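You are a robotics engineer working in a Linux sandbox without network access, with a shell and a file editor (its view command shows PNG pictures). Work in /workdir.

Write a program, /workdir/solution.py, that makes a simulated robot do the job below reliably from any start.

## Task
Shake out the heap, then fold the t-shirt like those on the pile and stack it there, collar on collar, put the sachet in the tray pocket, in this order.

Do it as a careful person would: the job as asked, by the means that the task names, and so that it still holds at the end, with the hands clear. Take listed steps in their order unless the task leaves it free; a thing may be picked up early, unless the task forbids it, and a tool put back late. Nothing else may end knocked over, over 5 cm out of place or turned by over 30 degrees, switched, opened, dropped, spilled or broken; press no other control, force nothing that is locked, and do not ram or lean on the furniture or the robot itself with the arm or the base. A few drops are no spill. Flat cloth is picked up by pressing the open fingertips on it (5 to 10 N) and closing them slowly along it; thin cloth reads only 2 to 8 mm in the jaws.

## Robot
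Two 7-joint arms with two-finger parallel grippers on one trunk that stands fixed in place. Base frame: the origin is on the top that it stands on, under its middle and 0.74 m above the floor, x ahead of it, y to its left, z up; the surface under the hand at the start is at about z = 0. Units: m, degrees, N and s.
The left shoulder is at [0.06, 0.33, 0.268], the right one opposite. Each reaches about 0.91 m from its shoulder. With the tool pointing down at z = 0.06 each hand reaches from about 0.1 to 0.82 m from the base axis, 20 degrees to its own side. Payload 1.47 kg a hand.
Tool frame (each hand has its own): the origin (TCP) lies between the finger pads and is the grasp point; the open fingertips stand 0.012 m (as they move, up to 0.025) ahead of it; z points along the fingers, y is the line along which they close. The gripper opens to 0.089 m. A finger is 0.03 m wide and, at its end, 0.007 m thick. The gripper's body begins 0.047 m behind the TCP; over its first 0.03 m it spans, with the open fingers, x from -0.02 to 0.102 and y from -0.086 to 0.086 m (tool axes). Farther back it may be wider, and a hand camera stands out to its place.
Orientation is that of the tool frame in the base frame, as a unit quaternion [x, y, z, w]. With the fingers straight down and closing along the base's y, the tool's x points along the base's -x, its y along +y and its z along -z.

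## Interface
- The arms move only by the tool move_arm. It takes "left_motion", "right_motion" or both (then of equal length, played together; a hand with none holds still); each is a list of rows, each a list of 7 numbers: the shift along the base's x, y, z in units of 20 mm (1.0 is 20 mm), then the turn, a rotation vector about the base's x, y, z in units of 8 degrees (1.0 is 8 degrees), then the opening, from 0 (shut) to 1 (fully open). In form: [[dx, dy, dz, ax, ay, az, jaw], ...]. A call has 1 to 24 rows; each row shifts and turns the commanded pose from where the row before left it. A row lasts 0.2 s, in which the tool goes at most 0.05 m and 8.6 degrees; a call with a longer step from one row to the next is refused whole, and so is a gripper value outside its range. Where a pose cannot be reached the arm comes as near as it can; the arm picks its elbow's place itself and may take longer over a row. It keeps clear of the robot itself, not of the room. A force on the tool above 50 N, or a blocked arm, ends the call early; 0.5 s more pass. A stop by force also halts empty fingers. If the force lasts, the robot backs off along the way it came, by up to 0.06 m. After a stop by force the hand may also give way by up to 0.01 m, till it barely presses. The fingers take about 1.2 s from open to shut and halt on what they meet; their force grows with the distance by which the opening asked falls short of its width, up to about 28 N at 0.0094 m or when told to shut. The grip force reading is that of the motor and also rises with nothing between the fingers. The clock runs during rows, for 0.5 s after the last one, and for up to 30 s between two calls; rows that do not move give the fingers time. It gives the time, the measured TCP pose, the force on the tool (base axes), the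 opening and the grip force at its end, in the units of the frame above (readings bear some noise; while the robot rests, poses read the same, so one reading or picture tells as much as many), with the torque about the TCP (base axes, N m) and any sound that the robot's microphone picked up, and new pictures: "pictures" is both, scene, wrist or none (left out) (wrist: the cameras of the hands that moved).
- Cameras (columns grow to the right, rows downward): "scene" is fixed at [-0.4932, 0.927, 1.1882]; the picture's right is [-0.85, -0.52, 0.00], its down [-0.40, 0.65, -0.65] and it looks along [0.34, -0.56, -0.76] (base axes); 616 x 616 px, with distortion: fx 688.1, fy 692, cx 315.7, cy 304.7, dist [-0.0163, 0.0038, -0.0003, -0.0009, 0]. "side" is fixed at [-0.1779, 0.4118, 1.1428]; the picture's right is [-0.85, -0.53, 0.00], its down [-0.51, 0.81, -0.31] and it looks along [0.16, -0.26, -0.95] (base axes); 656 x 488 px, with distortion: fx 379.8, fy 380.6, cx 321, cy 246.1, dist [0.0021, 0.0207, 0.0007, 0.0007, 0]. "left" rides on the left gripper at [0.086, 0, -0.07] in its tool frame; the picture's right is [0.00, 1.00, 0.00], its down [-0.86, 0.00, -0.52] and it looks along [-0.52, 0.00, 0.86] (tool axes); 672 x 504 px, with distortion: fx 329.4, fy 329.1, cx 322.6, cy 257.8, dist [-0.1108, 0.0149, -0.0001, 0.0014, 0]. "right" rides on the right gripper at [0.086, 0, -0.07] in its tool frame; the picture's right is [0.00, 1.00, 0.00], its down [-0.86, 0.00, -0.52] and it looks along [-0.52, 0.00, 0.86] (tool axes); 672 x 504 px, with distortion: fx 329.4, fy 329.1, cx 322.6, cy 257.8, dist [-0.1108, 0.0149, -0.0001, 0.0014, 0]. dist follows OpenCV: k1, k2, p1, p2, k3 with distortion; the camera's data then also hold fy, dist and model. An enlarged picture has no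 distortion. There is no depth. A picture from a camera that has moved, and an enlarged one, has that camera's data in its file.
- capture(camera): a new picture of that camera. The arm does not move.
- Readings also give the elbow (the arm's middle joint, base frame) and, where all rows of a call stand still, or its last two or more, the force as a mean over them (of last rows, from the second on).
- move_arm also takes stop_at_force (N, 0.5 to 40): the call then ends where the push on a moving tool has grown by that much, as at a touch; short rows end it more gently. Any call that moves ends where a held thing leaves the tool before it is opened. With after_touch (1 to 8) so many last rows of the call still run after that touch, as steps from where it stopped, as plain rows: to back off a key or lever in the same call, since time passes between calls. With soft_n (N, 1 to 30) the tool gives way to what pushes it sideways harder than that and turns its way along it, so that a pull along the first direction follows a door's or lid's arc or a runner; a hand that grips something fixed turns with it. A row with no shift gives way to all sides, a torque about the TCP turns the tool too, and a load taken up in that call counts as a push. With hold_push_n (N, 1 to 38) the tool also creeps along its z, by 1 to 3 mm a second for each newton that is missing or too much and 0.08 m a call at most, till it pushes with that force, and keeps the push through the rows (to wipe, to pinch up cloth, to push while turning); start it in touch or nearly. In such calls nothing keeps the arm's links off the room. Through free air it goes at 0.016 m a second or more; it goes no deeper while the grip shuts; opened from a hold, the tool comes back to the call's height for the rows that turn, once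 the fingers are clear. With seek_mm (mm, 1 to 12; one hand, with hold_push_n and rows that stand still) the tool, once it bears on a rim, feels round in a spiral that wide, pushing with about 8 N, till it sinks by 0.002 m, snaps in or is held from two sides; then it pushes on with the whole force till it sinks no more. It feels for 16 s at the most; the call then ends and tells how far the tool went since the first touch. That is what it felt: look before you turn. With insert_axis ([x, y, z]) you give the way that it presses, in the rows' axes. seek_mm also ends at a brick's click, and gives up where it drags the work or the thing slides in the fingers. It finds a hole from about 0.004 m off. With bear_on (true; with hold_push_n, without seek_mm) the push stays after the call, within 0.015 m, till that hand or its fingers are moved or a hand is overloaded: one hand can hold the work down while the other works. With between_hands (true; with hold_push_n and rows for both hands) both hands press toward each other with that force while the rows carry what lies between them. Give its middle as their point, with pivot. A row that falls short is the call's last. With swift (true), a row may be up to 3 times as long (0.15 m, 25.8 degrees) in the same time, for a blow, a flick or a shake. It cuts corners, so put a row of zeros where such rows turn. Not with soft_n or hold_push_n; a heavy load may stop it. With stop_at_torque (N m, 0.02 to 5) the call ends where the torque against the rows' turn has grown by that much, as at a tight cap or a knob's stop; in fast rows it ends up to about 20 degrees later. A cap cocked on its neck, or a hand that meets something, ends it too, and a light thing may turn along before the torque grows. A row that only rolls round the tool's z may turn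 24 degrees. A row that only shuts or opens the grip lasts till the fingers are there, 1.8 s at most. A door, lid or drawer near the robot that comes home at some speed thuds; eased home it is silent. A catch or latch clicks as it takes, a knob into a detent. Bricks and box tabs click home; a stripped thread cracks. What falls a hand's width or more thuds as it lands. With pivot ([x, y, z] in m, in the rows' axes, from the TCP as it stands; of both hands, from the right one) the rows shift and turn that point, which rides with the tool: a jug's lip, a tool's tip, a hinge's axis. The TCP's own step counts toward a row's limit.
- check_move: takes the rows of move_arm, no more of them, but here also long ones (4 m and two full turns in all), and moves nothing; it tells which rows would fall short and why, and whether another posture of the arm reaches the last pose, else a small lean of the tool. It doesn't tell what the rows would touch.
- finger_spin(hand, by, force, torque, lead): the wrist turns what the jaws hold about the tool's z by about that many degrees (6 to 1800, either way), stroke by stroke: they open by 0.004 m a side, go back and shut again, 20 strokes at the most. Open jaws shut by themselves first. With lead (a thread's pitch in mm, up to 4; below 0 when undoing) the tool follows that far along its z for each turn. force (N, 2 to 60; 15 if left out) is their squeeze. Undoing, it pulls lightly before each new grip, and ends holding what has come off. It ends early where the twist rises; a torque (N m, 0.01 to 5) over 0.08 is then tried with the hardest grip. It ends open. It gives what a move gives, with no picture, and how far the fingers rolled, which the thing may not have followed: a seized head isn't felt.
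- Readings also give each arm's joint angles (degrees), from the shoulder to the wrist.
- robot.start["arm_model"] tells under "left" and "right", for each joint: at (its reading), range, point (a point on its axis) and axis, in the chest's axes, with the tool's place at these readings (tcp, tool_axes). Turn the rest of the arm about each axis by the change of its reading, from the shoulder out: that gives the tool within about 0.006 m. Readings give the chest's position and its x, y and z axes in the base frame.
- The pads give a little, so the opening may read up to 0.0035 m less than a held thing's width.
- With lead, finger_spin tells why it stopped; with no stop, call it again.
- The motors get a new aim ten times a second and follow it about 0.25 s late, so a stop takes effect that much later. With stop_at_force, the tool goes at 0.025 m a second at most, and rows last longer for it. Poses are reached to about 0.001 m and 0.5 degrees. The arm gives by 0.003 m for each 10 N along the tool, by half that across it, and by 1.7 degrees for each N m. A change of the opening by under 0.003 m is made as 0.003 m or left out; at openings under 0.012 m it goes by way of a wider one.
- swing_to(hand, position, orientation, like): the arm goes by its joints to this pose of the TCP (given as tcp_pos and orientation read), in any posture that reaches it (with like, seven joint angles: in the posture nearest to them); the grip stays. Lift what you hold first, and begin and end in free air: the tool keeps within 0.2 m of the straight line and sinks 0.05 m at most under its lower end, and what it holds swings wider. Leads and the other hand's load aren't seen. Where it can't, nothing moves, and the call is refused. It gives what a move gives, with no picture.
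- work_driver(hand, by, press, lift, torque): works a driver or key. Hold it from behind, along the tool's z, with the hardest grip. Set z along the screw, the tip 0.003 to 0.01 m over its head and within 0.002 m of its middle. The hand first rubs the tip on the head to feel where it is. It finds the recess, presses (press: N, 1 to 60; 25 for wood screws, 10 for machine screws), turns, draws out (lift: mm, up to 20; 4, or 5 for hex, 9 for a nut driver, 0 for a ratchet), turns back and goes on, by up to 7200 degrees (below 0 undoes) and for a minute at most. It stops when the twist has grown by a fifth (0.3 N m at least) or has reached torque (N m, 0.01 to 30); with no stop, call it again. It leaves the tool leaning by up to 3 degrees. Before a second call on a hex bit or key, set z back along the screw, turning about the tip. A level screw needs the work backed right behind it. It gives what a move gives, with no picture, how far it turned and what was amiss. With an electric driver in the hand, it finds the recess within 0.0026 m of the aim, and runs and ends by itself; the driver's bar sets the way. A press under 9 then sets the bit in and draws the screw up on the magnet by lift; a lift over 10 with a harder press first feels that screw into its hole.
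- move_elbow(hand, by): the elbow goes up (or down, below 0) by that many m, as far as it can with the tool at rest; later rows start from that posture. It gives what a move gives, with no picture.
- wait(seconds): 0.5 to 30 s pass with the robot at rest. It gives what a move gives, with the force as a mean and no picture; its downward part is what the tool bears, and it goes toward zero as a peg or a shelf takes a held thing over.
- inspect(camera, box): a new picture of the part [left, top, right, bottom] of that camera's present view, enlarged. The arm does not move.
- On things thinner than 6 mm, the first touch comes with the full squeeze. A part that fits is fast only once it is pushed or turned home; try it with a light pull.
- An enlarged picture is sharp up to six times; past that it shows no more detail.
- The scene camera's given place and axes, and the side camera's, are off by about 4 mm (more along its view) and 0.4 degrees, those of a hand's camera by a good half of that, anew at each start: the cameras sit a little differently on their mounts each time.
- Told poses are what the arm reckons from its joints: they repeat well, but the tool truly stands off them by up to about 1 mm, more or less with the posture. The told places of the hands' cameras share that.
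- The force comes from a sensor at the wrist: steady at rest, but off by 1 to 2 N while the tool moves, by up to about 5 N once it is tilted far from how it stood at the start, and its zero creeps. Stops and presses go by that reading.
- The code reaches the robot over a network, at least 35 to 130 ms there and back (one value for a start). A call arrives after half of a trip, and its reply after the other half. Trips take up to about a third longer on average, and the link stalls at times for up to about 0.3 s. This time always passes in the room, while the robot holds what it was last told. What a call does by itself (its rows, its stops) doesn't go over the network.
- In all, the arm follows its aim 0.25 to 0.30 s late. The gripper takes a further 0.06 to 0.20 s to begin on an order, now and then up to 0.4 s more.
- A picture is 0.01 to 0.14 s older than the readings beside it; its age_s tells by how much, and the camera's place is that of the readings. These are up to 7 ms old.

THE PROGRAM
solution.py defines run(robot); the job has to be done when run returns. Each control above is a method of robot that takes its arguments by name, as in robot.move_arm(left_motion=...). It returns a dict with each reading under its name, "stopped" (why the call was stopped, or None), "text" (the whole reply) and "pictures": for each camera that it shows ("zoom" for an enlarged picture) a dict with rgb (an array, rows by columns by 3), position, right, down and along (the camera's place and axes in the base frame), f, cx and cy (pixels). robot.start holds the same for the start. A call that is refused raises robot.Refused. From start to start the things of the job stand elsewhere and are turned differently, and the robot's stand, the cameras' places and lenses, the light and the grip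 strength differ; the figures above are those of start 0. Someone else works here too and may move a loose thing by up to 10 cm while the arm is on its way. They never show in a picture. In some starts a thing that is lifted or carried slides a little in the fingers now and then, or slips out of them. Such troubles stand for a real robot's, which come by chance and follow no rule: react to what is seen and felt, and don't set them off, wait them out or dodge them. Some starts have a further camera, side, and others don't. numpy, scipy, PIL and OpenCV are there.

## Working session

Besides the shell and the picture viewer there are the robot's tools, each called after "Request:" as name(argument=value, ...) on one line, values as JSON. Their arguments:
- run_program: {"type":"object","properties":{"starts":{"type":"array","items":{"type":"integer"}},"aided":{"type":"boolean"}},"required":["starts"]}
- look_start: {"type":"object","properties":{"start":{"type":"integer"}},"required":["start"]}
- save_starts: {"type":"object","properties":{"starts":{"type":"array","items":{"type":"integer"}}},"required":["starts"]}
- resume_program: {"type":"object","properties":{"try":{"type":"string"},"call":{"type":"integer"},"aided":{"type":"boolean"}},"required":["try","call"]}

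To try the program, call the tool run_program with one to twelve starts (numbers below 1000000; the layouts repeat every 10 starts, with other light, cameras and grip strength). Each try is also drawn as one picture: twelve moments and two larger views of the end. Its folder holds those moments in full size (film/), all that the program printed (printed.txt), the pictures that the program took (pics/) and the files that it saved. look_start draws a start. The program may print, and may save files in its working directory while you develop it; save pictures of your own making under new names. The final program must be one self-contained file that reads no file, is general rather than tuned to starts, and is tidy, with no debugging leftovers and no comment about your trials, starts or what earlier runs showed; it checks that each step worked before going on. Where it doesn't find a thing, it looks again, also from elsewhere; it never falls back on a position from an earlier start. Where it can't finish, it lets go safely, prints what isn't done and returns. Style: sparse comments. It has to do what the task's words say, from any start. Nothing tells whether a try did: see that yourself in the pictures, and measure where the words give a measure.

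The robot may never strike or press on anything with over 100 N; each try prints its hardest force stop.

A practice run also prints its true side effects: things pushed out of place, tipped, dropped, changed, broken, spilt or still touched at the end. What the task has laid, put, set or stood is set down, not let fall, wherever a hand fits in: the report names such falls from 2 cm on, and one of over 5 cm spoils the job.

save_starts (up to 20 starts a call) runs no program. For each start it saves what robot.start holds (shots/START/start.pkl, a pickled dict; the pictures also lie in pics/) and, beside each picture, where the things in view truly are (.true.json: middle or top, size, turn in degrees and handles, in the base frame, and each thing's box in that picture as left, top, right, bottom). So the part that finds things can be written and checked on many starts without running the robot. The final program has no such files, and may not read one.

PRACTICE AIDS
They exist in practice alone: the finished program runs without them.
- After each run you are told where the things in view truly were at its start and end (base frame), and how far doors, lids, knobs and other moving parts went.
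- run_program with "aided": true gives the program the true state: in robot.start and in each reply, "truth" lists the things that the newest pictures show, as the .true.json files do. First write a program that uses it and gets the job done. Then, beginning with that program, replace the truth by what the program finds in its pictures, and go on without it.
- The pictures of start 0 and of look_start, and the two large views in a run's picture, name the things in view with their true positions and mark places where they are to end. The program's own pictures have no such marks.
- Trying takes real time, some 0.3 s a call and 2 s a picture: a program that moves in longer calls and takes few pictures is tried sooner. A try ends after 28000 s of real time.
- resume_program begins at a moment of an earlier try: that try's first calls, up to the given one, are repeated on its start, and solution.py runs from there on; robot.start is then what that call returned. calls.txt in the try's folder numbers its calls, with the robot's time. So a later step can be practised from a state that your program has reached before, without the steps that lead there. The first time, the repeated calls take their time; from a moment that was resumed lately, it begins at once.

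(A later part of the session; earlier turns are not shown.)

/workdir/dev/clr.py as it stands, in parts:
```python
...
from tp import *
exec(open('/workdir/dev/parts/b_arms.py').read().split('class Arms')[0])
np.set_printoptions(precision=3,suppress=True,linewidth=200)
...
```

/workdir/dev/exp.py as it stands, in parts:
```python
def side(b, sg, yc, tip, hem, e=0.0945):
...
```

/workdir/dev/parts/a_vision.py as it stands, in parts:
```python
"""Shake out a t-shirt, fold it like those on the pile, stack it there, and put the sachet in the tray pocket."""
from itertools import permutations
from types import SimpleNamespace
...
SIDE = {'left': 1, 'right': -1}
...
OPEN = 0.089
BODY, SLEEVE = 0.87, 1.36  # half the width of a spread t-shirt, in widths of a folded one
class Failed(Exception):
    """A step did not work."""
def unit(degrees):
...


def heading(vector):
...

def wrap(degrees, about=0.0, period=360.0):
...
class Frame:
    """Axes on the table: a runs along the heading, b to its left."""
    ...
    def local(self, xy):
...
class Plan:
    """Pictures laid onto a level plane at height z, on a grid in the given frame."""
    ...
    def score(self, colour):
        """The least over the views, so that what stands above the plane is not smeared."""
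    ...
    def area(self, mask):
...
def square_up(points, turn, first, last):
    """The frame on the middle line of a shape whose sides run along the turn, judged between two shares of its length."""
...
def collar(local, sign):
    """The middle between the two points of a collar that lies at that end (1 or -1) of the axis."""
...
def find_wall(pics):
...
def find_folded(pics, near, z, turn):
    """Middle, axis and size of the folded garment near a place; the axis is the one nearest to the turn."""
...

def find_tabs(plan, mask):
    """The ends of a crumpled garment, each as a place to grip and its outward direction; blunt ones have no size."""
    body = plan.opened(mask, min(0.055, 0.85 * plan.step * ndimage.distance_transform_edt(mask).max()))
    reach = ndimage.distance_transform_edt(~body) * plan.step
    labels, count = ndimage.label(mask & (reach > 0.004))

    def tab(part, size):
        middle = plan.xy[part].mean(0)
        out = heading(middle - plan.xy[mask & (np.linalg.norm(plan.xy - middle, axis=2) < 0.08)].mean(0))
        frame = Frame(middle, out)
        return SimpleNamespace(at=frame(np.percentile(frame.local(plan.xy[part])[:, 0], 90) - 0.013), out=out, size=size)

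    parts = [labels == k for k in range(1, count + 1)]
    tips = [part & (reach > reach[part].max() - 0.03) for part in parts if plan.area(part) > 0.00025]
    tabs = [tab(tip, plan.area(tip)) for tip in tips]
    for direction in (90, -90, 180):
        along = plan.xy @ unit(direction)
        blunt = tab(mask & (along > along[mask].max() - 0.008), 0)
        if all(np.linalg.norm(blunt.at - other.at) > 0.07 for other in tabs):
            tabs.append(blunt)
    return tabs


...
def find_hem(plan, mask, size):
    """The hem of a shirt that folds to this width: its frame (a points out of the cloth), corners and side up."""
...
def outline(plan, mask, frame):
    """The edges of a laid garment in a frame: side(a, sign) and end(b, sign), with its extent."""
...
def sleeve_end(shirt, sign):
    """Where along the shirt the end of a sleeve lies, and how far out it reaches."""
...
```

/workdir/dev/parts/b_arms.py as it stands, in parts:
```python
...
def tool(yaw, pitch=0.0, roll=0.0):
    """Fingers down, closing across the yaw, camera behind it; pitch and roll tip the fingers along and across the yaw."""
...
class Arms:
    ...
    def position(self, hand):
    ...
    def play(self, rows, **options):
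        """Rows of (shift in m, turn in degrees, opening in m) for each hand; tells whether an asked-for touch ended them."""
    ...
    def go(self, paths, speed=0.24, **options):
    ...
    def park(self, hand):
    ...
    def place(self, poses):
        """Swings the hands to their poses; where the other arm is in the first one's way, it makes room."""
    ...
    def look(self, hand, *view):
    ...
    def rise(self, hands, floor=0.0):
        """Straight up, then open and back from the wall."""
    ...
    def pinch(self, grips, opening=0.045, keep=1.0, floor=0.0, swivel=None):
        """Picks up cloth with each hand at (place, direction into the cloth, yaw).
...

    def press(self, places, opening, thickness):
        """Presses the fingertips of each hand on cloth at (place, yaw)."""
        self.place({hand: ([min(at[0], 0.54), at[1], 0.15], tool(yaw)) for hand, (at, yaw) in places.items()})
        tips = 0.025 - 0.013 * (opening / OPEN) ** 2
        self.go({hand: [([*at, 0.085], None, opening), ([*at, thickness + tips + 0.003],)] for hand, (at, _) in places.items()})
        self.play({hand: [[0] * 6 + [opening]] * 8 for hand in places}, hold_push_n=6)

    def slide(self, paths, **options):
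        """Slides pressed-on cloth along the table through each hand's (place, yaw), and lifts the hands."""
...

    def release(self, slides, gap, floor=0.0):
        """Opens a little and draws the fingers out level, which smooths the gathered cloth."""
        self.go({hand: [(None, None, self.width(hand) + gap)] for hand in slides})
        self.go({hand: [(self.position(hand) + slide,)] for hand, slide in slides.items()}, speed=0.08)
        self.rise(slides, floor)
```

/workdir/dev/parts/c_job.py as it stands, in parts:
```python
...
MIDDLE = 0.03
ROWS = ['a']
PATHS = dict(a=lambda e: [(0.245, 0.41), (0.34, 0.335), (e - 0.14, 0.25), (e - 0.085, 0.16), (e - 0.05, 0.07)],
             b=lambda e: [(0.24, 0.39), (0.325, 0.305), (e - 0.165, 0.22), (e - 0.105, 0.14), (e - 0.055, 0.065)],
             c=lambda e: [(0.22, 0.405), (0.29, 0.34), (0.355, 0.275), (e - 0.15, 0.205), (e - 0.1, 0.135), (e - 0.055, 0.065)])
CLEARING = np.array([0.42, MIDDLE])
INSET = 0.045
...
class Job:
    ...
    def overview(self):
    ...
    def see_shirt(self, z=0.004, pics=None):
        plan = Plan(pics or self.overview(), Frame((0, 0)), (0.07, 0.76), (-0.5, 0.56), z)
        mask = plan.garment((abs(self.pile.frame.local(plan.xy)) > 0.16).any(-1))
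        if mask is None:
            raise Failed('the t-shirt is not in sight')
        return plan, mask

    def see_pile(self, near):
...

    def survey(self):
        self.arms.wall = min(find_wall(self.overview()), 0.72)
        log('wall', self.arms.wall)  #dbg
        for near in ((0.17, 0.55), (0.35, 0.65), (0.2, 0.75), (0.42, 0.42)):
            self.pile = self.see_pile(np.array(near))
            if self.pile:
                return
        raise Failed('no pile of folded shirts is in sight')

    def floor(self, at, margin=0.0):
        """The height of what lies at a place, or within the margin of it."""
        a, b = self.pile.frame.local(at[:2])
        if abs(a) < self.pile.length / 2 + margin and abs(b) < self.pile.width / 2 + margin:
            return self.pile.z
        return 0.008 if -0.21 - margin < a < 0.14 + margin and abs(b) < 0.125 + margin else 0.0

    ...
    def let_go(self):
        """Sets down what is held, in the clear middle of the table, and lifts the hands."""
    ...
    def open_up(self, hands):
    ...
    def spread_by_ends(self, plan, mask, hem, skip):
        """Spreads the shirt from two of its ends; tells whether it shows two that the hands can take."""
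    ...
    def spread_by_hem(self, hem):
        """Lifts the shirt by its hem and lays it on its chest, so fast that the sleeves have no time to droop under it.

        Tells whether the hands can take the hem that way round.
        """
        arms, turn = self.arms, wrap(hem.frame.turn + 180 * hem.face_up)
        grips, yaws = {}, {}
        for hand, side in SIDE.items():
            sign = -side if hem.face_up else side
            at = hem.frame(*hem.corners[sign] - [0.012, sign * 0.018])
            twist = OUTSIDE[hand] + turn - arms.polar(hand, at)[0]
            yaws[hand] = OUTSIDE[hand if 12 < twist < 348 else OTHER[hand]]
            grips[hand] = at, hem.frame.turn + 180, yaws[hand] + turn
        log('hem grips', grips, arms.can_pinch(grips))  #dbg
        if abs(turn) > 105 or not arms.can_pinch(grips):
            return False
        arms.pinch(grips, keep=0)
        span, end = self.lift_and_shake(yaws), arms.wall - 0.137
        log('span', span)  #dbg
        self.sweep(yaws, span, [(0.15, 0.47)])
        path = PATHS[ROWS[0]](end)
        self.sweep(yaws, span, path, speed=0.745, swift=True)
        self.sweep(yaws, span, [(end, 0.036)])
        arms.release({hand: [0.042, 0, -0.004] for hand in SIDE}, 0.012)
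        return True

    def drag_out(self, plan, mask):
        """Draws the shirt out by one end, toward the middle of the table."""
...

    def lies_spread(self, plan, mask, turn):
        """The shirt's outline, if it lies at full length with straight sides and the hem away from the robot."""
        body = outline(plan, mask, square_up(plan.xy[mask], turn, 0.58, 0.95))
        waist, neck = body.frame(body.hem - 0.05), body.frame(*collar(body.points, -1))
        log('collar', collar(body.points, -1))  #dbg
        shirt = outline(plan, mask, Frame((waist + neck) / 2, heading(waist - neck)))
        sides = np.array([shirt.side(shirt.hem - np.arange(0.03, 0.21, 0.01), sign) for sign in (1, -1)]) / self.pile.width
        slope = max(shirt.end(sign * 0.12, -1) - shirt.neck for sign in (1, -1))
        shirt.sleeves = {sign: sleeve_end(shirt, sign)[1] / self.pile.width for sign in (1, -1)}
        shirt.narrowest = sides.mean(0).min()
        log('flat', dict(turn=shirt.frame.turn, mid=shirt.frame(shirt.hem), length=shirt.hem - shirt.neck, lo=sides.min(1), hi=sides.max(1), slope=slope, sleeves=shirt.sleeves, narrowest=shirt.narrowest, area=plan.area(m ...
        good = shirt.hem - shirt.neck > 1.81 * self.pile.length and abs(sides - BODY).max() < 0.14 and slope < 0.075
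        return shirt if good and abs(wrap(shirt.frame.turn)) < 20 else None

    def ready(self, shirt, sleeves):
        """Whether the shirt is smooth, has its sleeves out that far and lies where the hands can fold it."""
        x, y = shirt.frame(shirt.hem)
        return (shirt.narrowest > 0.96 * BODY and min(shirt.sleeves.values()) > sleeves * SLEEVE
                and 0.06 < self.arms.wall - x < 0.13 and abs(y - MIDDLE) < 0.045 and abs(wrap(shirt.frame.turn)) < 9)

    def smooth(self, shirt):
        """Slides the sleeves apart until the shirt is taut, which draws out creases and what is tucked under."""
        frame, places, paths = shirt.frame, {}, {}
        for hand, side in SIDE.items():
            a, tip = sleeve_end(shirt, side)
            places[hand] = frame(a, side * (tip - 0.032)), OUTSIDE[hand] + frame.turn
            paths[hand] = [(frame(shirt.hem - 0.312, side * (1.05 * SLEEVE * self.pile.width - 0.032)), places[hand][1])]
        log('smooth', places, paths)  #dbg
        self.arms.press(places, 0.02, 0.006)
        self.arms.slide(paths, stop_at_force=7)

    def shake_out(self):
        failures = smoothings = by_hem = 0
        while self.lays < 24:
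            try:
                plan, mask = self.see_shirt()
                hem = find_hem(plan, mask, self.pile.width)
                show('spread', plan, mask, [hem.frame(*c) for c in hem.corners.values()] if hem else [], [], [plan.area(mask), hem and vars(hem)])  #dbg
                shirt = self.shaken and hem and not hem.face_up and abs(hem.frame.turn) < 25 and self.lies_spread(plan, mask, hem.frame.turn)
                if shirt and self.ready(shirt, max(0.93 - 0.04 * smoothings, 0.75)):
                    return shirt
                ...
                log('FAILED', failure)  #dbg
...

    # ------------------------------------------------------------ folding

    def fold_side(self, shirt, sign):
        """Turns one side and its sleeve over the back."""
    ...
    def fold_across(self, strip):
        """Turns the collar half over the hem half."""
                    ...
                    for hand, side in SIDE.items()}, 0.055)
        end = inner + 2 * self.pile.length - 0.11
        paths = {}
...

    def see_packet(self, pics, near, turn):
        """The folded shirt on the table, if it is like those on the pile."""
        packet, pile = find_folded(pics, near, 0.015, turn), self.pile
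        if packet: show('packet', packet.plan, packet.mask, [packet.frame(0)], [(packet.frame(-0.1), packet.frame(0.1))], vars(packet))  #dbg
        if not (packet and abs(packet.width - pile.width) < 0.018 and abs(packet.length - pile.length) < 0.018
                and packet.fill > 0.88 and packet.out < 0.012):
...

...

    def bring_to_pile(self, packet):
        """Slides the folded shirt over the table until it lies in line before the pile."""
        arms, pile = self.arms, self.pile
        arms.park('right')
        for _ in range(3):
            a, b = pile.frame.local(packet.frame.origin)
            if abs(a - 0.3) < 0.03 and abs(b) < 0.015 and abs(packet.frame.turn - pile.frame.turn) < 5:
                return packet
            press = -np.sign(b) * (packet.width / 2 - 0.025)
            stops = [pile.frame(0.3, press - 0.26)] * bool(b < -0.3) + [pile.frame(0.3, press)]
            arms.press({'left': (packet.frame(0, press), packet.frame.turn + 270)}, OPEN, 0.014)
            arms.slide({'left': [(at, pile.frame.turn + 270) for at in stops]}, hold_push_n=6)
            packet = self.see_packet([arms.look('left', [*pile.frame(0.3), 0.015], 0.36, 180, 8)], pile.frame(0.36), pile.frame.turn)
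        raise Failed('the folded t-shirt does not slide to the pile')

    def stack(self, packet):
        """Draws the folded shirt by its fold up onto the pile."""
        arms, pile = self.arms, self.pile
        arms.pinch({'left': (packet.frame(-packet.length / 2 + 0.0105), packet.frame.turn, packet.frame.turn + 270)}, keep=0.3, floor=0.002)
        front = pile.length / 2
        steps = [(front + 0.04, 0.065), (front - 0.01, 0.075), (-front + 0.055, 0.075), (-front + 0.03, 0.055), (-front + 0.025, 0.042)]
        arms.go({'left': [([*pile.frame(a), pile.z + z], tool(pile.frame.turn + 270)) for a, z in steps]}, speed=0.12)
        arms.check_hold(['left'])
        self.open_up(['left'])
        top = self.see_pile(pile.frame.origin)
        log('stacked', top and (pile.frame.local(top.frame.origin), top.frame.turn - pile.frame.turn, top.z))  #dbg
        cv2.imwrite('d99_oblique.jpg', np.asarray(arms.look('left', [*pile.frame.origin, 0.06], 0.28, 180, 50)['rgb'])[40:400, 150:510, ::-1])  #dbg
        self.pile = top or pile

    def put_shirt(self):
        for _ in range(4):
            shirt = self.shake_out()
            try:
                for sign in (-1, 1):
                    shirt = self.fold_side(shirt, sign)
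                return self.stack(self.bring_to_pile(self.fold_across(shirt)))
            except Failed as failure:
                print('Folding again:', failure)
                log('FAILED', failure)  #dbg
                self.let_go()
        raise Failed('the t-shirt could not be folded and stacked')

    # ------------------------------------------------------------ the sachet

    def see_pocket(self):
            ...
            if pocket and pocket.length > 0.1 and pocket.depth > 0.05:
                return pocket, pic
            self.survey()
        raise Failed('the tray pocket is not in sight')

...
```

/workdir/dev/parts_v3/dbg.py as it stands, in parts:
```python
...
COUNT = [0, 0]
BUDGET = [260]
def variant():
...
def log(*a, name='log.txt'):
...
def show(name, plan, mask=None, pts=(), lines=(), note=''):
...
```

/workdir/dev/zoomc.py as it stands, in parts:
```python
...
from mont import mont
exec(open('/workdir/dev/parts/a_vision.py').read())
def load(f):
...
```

```bash
cd /workdir; cat dev/truth0.json | head -c 2500; echo; ls runs | tail -30; cat runs/025_start70/log.txt | cut -c1-330
```

```text
{"S": {"name": "sachet", "centre": [0.075, -0.155, 0.011], "size": [0.048, 0.07, 0.022], "yaw": -110.0, "tilt": 0, "foot_top_z": [0.0, 0.022]}, "K": {"name": "tray pocket", "top": [0.001, 0.541, 0.008], "size": [0.234, 0.074], "yaw": 92.0}, "F": {"name": "folded t-shirt", "centre": [0.168, 0.544, 0.039], "size": [0.189, 0.229, 0.021], "yaw": -88.0, "tilt": 0, "foot_top_z": [0.029, 0.05]}, "B": {"name": "folded t-shirt", "centre": [0.177, 0.547, 0.018], "size": [0.189, 0.229, 0.021], "yaw": -89.0, "tilt": 0, "foot_top_z": [0.006, 0.03]}}
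028_start63
028_start70
028_start71
028_start72
028_start73
028_start74
028_start75
028_start76
028_start77
028_start78
028_start79
029_start62
029_start63
029_start70
029_start71
029_start72
029_start73
029_start74
029_start75
029_start76
029_start77
029_start78
029_start79
030_start77
031_start77
032_start77
033_start77
034_start72
035_start72
036_start72
@4 wall 0.698
@8 d01 pile {frame: F([0.164 0.543] 3.5), width: 0.181, length: 0.227, z: 0.038, fill: 0.956, out: 0.004, motif: [-0.07   0.003]}
@11 d02 spread [0.028, None]
@13 d03 ends {right: [[ 0.331 -0.351], 98.856, 190], left: [[ 0.258 -0.182], 319.080, 229.080]}
@22 span 0.431
@29 d04 spread [0.099, {frame: F([0.292 0.032] -180.0), corners: {1: [-0.006  0.151], -1: [-0.002 -0.157]}, face_up: True, score: 0.778}]
@29 hem grips {left: [[0.306 0.171], 0, 270.000], right: [[ 0.31  -0.101], 0, 90.000]} True
@38 span 0.285
@48 d05 spread [0.139, {frame: F([0.632 0.027] 0.0), corners: {1: [-0.004  0.152], -1: [-0.012 -0.15 ]}, face_up: False, score: 0.954}]
@48 collar [-0.217 -0.011]
@48 flat {turn: 0.012, mid: [0.629 0.025], length: 0.439, lo: [0.862 0.85 ], hi: [0.889 0.872], slope: 0.046, sleeves: {1: 1.304, -1: 1.088}, narrowest: 0.866, area: 0.139}
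@48 pull left [0.334 0.215] [0.346 0.349]
@56 d06 pulled 
@56 collar [-0.217 -0.014]
@56 flat {turn: -8.501, mid: [0.612 0.095], length: 0.438, lo: [0.868 0.865], hi: [0.93  0.877], slope: 0.040, sleeves: {1: 1.402, -1: 1.125}, narrowest: 0.869, area: 0.145}
@56 pull right [ 0.298 -0.013] [ 0.308 -0.113]
@64 d07 spread [0.144, {frame: F([0.597 0.057] 0.0), corners: {1: [-0.011  0.158], -1: [ 0.001 -0.145]}, face_up: False, score: 0.959}]
@64 collar [-0.214 -0.001]
@64 flat {turn: 2.205, mid: [0.598 0.06 ], length: 0.432, lo: [0.868 0.869], hi: [0.9   0.891], slope: 0.037, sleeves: {1: 1.399, -1: 1.152}, narrowest: 0.871, area: 0.144}
@64 pull left [0.295 0.255] [0.349 0.365]
@72 d08 pulled 
@72 collar [-0.218 -0.012]
@72 flat {turn: -12.773, mid: [0.599 0.089], length: 0.439, lo: [0.868 0.862], hi: [0.926 0.876], slope: 0.039, sleeves: {1: 1.409, -1: 1.126}, narrowest: 0.867, area: 0.145}
@72 pull right [0.277 0.002] [ 0.308 -0.116]
@80 d09 spread [0.143, {frame: F([0.597 0.057] 0.0), corners: {1: [-0.015  0.16 ], -1: [-0.001 -0.141]}, face_up: False, score: 0.950}]
@80 collar [-0.214  0.001]
@80 flat {turn: 2.698, mid: [0.595 0.063], length: 0.431, lo: [0.862 0.864], hi: [0.893 0.893], slope: 0.037, sleeves: {1: 1.392, -1: 1.152}, narrowest: 0.866, area: 0.143}
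@80 hem grips {left: [[0.57  0.199], 180, 270.000], right: [[ 0.584 -0.066], 180, 90.000]} True
@89 span 0.281
@99 d10 spread [0.144, {frame: F([0.622 0.027] 0.0), corners: {1: [-0.002  0.151], -1: [ 0.    -0.157]}, face_up: False, score: 0.949}]
@99 collar [-0.218 -0.002]
@99 flat {turn: -0.097, mid: [0.616 0.024], length: 0.433, lo: [0.883 0.889], hi: [0.899 0.891], slope: 0.037, sleeves: {1: 1.086, -1: 1.374}, narrowest: 0.886, area: 0.144}
@99 pull right [ 0.321 -0.17 ] [ 0.347 -0.294]
@107 d11 pulled 
@107 collar [-0.207  0.009]
@107 flat {turn: 11.203, mid: [ 0.595 -0.036], length: 0.422, lo: [0.872 0.876], hi: [0.878 0.914], slope: 0.040, sleeves: {1: 1.360, -1: 1.418}, narrowest: 0.875, area: 0.145}
@107 pull left [0.266 0.108] [0.306 0.225]
@115 d12 spread [0.147, {frame: F([ 0.602 -0.013] -4.0), corners: {1: [0.004 0.151], -1: [-0.003 -0.156]}, face_up: False, score: 0.870}]
@115 collar [-0.212 -0.006]
@115 flat {turn: -5.013, mid: [ 0.598 -0.014], length: 0.429, lo: [0.88  0.882], hi: [0.914 0.89 ], slope: 0.035, sleeves: {1: 1.400, -1: 1.379}, narrowest: 0.882, area: 0.147}
@115 side -1 {right: [0.213, 0.127], left: [-0.070, 0.209]}
@120 wads [0.004, 0.004]
@127 d13 side [-0.005 -0.003 -0.002 -0.002 -0.004 -0.006 -0.006 -0.007]
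@127 side 1 {left: [0.213, 0.125], right: [-0.070, 0.209]}
@128 tight -0.065
@132 wads [0.004, 0.004]
@139 d14 side [-0.007 -0.004 -0.002 -0.002 -0.002 -0.005 -0.003 -0.001]
@139 across -5.827 [ 0.605 -0.016] [0.172 0.028]
@144 wads [0.005, 0.005]
@151 d15 packet {frame: F([ 0.528 -0.008] -6.1), width: 0.185, length: 0.220, z: 0.015, fill: 0.943, out: 0.001, motif: [-0.067  0.003]}
@159 d16 packet {frame: F([0.465 0.558] 4.9), width: 0.188, length: 0.226, z: 0.015, fill: 0.954, out: 0.002, motif: [-0.065  0.002]}
@169 d17 pile {frame: F([0.167 0.542] 2.7), width: 0.179, length: 0.222, z: 0.068, fill: 0.965, out: 0.010, motif: [-0.066  0.001]}
@169 stacked [[ 0.003 -0.001], -0.745, 0.080]
```

View /workdir/start0/pics/000_scene.png

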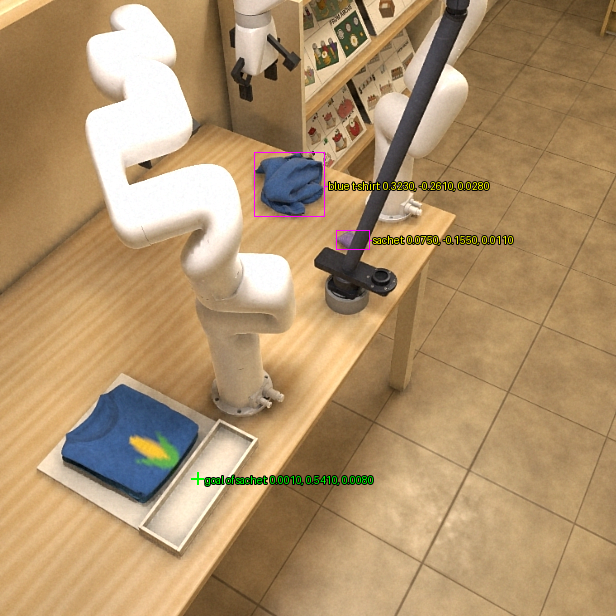

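```bash
cd /workdir; cp -r dev/parts dev/parts_v4; python - <<'E'
import re
p='/workdir/dev/parts/c_job.py'; s=open(p).read()
def rep(a,b,n=1):
    global s
    assert s.count(a)==n,(s.count(a),a)
    s=s.replace(a,b)
def between(a,b,new):
    global s
    i=s.index(a); j=s.index(b,i); s=s[:i]+new+s[j:]
between("ROWS = ['a']","CLEARING =","")
rep("""        path = PATHS[ROWS[0]](end)
""","""        path = [(0.24, 0.39), (0.325, 0.305), (end - 0.165, 0.22), (end - 0.105, 0.14), (end - 0.055, 0.065)]
""")
rep("(0.07, 0.76), (-0.5, 0.56), z)","(0.07, 0.76), (-0.5, 0.66), z)")
between("    def survey(self):","    def floor(self",'''    def find_pile(self):
        for near in [self.pile.frame.origin] * bool(self.pile) + [(0.17, 0.55), (0.35, 0.65), (0.2, 0.75), (0.42, 0.42)]:
            pile = self.see_pile(np.array(near))
            if pile:
                self.pile = pile
                return
        raise Failed('no pile of folded shirts is in sight')

    def survey(self):
        self.arms.wall = min(find_wall(self.overview()), 0.72)
        log('wall', self.arms.wall)  #dbg
        self.find_pile()

'''.replace("[self.pile.frame.origin] * bool(self.pile)","([self.pile.frame.origin] if self.pile else [])"))
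between("    def lies_spread(self","    # ------------------------------------------------------------ folding",'''    def lies_spread(self, plan, mask, turn):
        """The shirt's outline, if it lies at full length and width, hem away from the robot, where the hands can fold it."""
        body = outline(plan, mask, square_up(plan.xy[mask], turn, 0.58, 0.95))
        waist, neck = body.frame(body.hem - 0.05), body.frame(*collar(body.points, -1))
        log('collar', collar(body.points, -1))  #dbg
        shirt = outline(plan, mask, Frame((waist + neck) / 2, heading(waist - neck)))
        sides = np.array([shirt.side(shirt.hem - np.arange(0.03, 0.21, 0.01), sign) for sign in (1, -1)]) / self.pile.width
        slope = max(shirt.end(sign * 0.12, -1) - shirt.neck for sign in (1, -1))
        x, y = shirt.frame(shirt.hem)
        log('flat', dict(turn=shirt.frame.turn, mid=shirt.frame(shirt.hem), length=shirt.hem - shirt.neck, lo=sides.min(1), hi=sides.max(1), slope=slope, sleeves=[sleeve_end(shirt, sign)[1] / self.pile.width for sign in (1, -1)], narrowest=sides.mean(0).min(), area=plan.area(mask)))  #dbg
        flat = (shirt.hem - shirt.neck > 1.81 * self.pile.length and slope < 0.09
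                and abs(sides - BODY).max() < 0.14 and sides.mean(0).min() > 0.96 * BODY)
        placed = 0.05 < self.arms.wall - x < 0.13 and abs(y - MIDDLE) < 0.045 and abs(wrap(shirt.frame.turn)) < 9
        return shirt if flat and placed else None

    def smooth(self, shirt, sign):
        """Holds the shirt down with one hand while the other strokes a sleeve outward."""
        arms, frame, jaw = self.arms, shirt.frame, 0.025
        wiper, holder = ('left', 'right') if sign > 0 else ('right', 'left')
        at = {wiper: frame(shirt.hem - 0.315, sign * 0.11), holder: frame(shirt.hem - 0.315, -sign * 0.08)}
        log('smooth', sign)  #dbg
        arms.place({hand: ([*at[hand] + [0, side * 0.02], 0.15], tool(frame.turn + 180)) for hand, side in SIDE.items()})
        arms.go({hand: [([*at[hand] + [0, side * 0.01], 0.08], None, jaw), ([*at[hand], 0.032],)] for hand, side in SIDE.items()})
        still, outward = [0] * 6 + [jaw], [*0.014 * unit(frame.turn + sign * 90), 0, 0, 0, 0, jaw]
        arms.play({holder: [still] * 6}, hold_push_n=12, bear_on=True)
        arms.play({wiper: [still] * 10 + [outward] * 12}, hold_push_n=1.5, holding=False)
        arms.rise(SIDE)

    def shake_out(self):
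        failures = by_hem = strokes = tried = 0
        while self.lays < 24:
            try:
                plan, mask = self.see_shirt()
                hem = find_hem(plan, mask, self.pile.width)
                show('spread', plan, mask, [hem.frame(*c) for c in hem.corners.values()] if hem else [], [], [plan.area(mask), hem and vars(hem)])  #dbg
                shirt = self.shaken and hem and not hem.face_up and abs(hem.frame.turn) < 25 and self.lies_spread(plan, mask, hem.frame.turn)
                least = (0.975 - 0.04 * bool(strokes) - 0.02 * tried) * SLEEVE * self.pile.width
                short = shirt and [sign for sign in (1, -1) if sleeve_end(shirt, sign)[1] < least]
                if shirt and not short:
                    return shirt
                self.lays += 1
                if shirt and strokes < 2:
                    strokes += 1
                    for sign in short:
                        self.smooth(shirt, sign)
                    continue
                tried, strokes = tried + bool(strokes), 0
                if hem and failures < 2 and by_hem < 4 and self.spread_by_hem(hem):
                    by_hem += 1
                else:
                    by_hem = 0
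                    if not self.spread_by_ends(plan, mask, hem, failures % 4 // 2):
                        self.drag_out(plan, mask)
                failures = 0
            except Failed as failure:
                print('Shaking out again:', failure)
                log('FAILED', failure)  #dbg
                failures += 1
                if failures > 7:
                    break
                self.let_go()
        raise Failed('the t-shirt could not be spread flat')

''')
rep("end = inner + 2 * self.pile.length - 0.11","end = inner + 2 * self.pile.length - 0.096")
rep("find_folded(pics, near, 0.015, turn), self.pile","find_folded(pics, near, 0.022, turn), self.pile")
rep("abs(packet.width - pile.width) < 0.018 and abs(packet.length - pile.length) < 0.018","abs(packet.width - pile.width) < 0.026 and abs(packet.length - pile.length) < 0.02")
between("    def bring_to_pile(self","    # ------------------------------------------------------------ the sachet",'''    def bring_to_pile(self, packet):
        """Slides the folded shirt over the table until it lies in line before the pile."""
        arms = self.arms
        arms.park('right')
        for _ in range(4):
            self.find_pile()
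            frame = self.pile.frame
            a, b = frame.local(packet.frame.origin)
            if abs(a - 0.3) < 0.03 and abs(b) < 0.015 and abs(packet.frame.turn - frame.turn) < 5:
                return packet
            press = -np.sign(b) * (packet.width / 2 - 0.025)
            stops = [frame(0.3, press - 0.26)] * bool(b < -0.3) + [frame(0.3, press)]
            arms.press('left', packet.frame(0, press), packet.frame.turn + 270)
            arms.slide('left', stops, frame.turn + 270)
            packet = self.see_packet([arms.look('left', [*frame(0.3), 0.015], 0.36, 180, 8)], frame(0.36), frame.turn)
        raise Failed('the folded t-shirt does not slide to the pile')

    def stack(self, packet):
        """Draws the folded shirt by its fold up onto the pile, high enough not to push the pile along."""
        arms, pile = self.arms, self.pile
        arms.pinch({'left': (packet.frame(-packet.length / 2 + 0.0105), packet.frame.turn, packet.frame.turn + 270)}, keep=0.3, floor=0.002)
        front = pile.length / 2
        steps = [(front + 0.05, 0.065), (front, 0.1), (front - 0.06, 0.115), (front - 0.11, 0.115),
                 (0.075 - front, 0.1), (0.045 - front, 0.075), (0.03 - front, 0.055), (0.025 - front, 0.042)]
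        try:
            arms.go({'left': [([*pile.frame(a), pile.z + z], tool(pile.frame.turn + 270)) for a, z in steps]}, speed=0.12)
        except Failed as failure:
            print('Stacking was cut short:', failure)
        self.open_up(['left'])
        top = self.see_pile(pile.frame.origin)
        log('stacked', top and (pile.frame.local(top.frame.origin), top.frame.turn - pile.frame.turn, top.z))  #dbg
        cv2.imwrite('d99_oblique.jpg', np.asarray(arms.look('left', [*pile.frame.origin, 0.06], 0.28, 180, 50)['rgb'])[40:400, 150:510, ::-1])  #dbg
        if not (top and tops(top, pile)):
            self.take_back()
            raise Failed('the t-shirt does not lie square on the pile')
        self.pile = top

    def take_back(self):
        """Lifts a badly stacked shirt off the pile."""
        arms, frame = self.arms, self.pile.frame
        plan = Plan([arms.look('left', [*frame(0.15), 0.02], 0.42, 180, 8)], frame, (-0.15, 0.45), (-0.06, 0.06), 0.03)
        at = frame(max(plan.a[(plan.score(cloth) > 0).mean(1) > 0.5], default=0.1) - 0.1)
        top = self.floor(at, 0.04) + 0.04
        arms.place({'left': ([*at, top + 0.08], tool(frame.turn + 180))})
        arms.go({'left': [([*at, top + 0.04], None, 0.045)]})
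        arms.go({'left': [([*at, 0.02],)]}, speed=0.025, stop_at_force=3)
        floor = arms.position('left')[2] - 0.022
        arms.rise(['left'], floor)
        arms.pinch({'left': (at, frame.turn + 90, frame.turn + 180)}, keep=0, floor=floor)
        arms.go({'left': [([*at, 0.3],), ([*frame(0.33), 0.25],)]}, speed=0.12)

    def put_shirt(self):
        for _ in range(4):
            shirt = self.shake_out()
            try:
                for sign in (-1, 1):
                    shirt = self.fold_side(shirt, sign)
                return self.stack(self.bring_to_pile(self.fold_across(shirt)))
            except Failed as failure:
                print('Folding again:', failure)
                log('FAILED', failure)  #dbg
                self.let_go()
        raise Failed('the t-shirt could not be folded and stacked')

''')
rep("""                return pocket, pic
            self.survey()""","""                return pocket, pic
            self.find_pile()""")
open(p,'w').write(s)

p='/workdir/dev/parts/a_vision.py'; s=open(p).read()
rep('''def find_tabs(plan, mask):''','''def tops(top, pile):
    """Whether the pile has grown by a shirt that keeps to its edges and lies the same way round."""
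    edges = abs(pile.frame.local(top.frame.origin)) + abs(np.array([top.length - pile.length, top.width - pile.width])) / 2
    alike = pile.motif is None or (top.motif is not None and np.linalg.norm(top.frame(*top.motif) - pile.frame(*pile.motif)) < 0.035)
    return top.z > pile.z + 0.006 and edges.max() < 0.022 and top.out < 0.02 and alike


def find_tabs(plan, mask):''')
open(p,'w').write(s)

p='/workdir/dev/parts/b_arms.py'; s=open(p).read()
between("    def press(self","    def release(self",'''    def slide(self, hand, at, yaw, stops, end_yaw):
        """Presses the open fingertips on cloth and slides it along the table through the stops."""
        self.place({hand: ([min(at[0], 0.54), at[1], 0.15], tool(yaw))})
        self.go({hand: [([*at, 0.085], None, OPEN), ([*at, 0.029],)]})
        self.play({hand: [[0] * 6 + [OPEN]] * 8}, hold_push_n=6)
        path = [([*stop, self.position(hand)[2]], tool(end_yaw)) for stop in stops]
        self.play(self.plan({hand: path}, 0.14, 25)[0], hold_push_n=6)
        self.rise([hand])

''')
open(p,'w').write(s)
p='/workdir/dev/parts/c_job.py'; s=open(p).read()
rep("""            arms.press('left', packet.frame(0, press), packet.frame.turn + 270)
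            arms.slide('left', stops, frame.turn + 270)
""","""            arms.slide('left', packet.frame(0, press), packet.frame.turn + 270, stops, frame.turn + 270)
""")
open(p,'w').write(s)
E
grep -h -o "STOP=.*" runs/0[23]*/trace.txt | cut -c1-120 | sed 's/[0-9.]\+/N/g' | sort | uniq -c | sort -rn | head; grep -h -i "left the" runs/03*/printed.txt | head -3
```

```text
    256 STOP=stopped in row N (left hand): the force on the tool changed by as much as was asked; the commanded pose now li
    254 STOP=stopped in row N (right hand): the force on the tool changed by as much as was asked; the commanded pose now l
     44 STOP=stopped in row N (right hand): the force on the tool changed by as much as was asked; the commanded pose now 
     36 STOP=stopped in row N (left hand): the force on the tool changed by as much as was asked; the commanded pose now l
      2 STOP=stopped in row N (left hand): the held thing left the tool; the commanded pose is now the measured one
      2 STOP=stopped (left hand): the force on the tool passed its limit at N N (the readings are from after the stop); th
      1 STOP=stopped in row N (right hand): the held thing left the tool; the commanded pose is now the measured one
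      1 STOP=stopped in row N (right hand): the force on the tool passed its limit at N N (the readings are from after th
      1 STOP=stopped in row N (left hand): the force on the tool passed its limit at N N (the readings are from after the 
      1 STOP=stopped (left hand): the arm was blocked (arm near the other arm); the commanded pose is now the measured one
stopped in row 6 (right hand): the held thing left the tool; the commanded pose is now the measured one
```

```bash
cd /workdir; python - <<'E'
p='/workdir/dev/parts/c_job.py'; s=open(p).read()
a="""        arms.play({wiper: [still] * 10 + [outward] * 12}, hold_push_n=1.5, holding=False)
"""
assert a in s
s=s.replace(a,"""        with suppress(Failed):
            arms.play({wiper: [still] * 10 + [outward] * 12}, hold_push_n=1.5)
""")
open(p,'w').write(s)
p='/workdir/dev/parts/a_vision.py'; s=open(p).read()
s=s.replace("from itertools import","from contextlib import suppress\nfrom itertools import")
open(p,'w').write(s)
E
sed -i 's/BUDGET = \[260\]/BUDGET = [300]/' dev/parts/dbg.py
python dev/build.py dev; TAIL=3000 timeout 550 python dev/replay.py 025_start72 3 2>&1 | cut -c1-260 | tail -40
```

```text
1194 lines
@22 span 0.168
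@29 d04 spread [0.099, {frame: F([0.297 0.017] -176.0), corners: {1: [-0.     0.151], -1: [-0.007 -0.154]}, face_up: True, score: 0.804}]
@29 hem grips {left: [[0.306 0.154], 4, 274.000], right: [[ 0.319 -0.115], 4, 94.000]} True
@38 span 0.256
@48 d05 spread [0.139, {frame: F([0.622 0.027] 0.0), corners: {1: [-0.004  0.157], -1: [-0.002 -0.155]}, face_up: False, score: 0.981}]
@48 collar [-0.224 -0.007]
@48 flat {turn: 1.445, mid: [0.624 0.027], length: 0.444, lo: [0.861 0.823], hi: [0.878 0.874], slope: 0.046, sleeves: [1.264, 1.003], narrowest: 0.843, area: 0.139}
@48 smooth 1
@54 smooth -1
@64 d06 spread [0.146, {frame: F([0.602 0.087] -12.0), corners: {1: [-0.003  0.159], -1: [-0.001 -0.151]}, face_up: False, score: 0.990}]
@64 collar [-0.219 -0.016]
@64 flat {turn: -9.521, mid: [0.604 0.089], length: 0.441, lo: [0.87  0.845], hi: [0.916 0.876], slope: 0.041, sleeves: [1.377, 1.089], narrowest: 0.871, area: 0.146}
@64 hem grips {left: [[0.617 0.228], 168, 258.000], right: [[ 0.562 -0.041], 168, 78.000]} True
@73 span 0.260
@83 d07 spread [0.145, {frame: F([0.597 0.062] 0.0), corners: {1: [-0.013  0.162], -1: [ 0.001 -0.146]}, face_up: False, score: 0.948}]
@83 collar [-0.215  0.   ]
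@83 flat {turn: 3.323, mid: [0.595 0.068], length: 0.434, lo: [0.862 0.86 ], hi: [0.892 0.882], slope: 0.039, sleeves: [1.355, 1.140], narrowest: 0.864, area: 0.145}
@83 smooth -1
@93 d08 spread [0.147, {frame: F([0.597 0.082] -16.0), corners: {1: [-0.008  0.163], -1: [-0.004 -0.15 ]}, face_up: False, score: 0.951}]
@93 collar [-0.219 -0.011]
@93 flat {turn: -13.412, mid: [0.597 0.086], length: 0.442, lo: [0.865 0.864], hi: [0.915 0.876], slope: 0.042, sleeves: [1.373, 1.113], narrowest: 0.869, area: 0.147}
@93 hem grips {left: [[0.618 0.227], 164, 254.000], right: [[ 0.545 -0.04 ], 164, 74.000]} True
@102 span 0.262
@112 d09 spread [0.144, {frame: F([0.592 0.057] 0.0), corners: {1: [-0.008  0.163], -1: [ 0.002 -0.145]}, face_up: False, score: 0.947}]
@112 collar [-0.214 -0.001]
@112 flat {turn: 3.280, mid: [0.593 0.064], length: 0.432, lo: [0.855 0.857], hi: [0.886 0.881], slope: 0.039, sleeves: [1.355, 1.145], narrowest: 0.860, area: 0.144}
@112 smooth -1
@122 d10 spread [0.109, {frame: F([0.187 0.152] 156.0), corners: {1: [-0.041  0.153], -1: [-0.011 -0.164]}, face_up: False, score: 0.700}]
@122 hem grips {left: [[0.18  0.008], 336, 246.000], right: [[0.268 0.276], 336, 246.000]} False
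@122 d11 ends {right: [[ 0.582 -0.01 ], 136.839, 226.839], left: [[ 0.186 -0.011], 43.938, 133.938]}
@122 park for right {right: -0.008, left: -0.032}
@132 span 0.379
@139 d12 spread [0.075, None]
@139 d13 ends {right: [[0.175 0.092], 332.955, 242.955], left: [[0.58  0.143], 226.578, 136.578]}
@148 span 0.393
@152 tight -0.047
@155 d14 spread [0.040, None]
@155 park for left {left: -0.084}
@158 drag out left [0.42  0.133]
```

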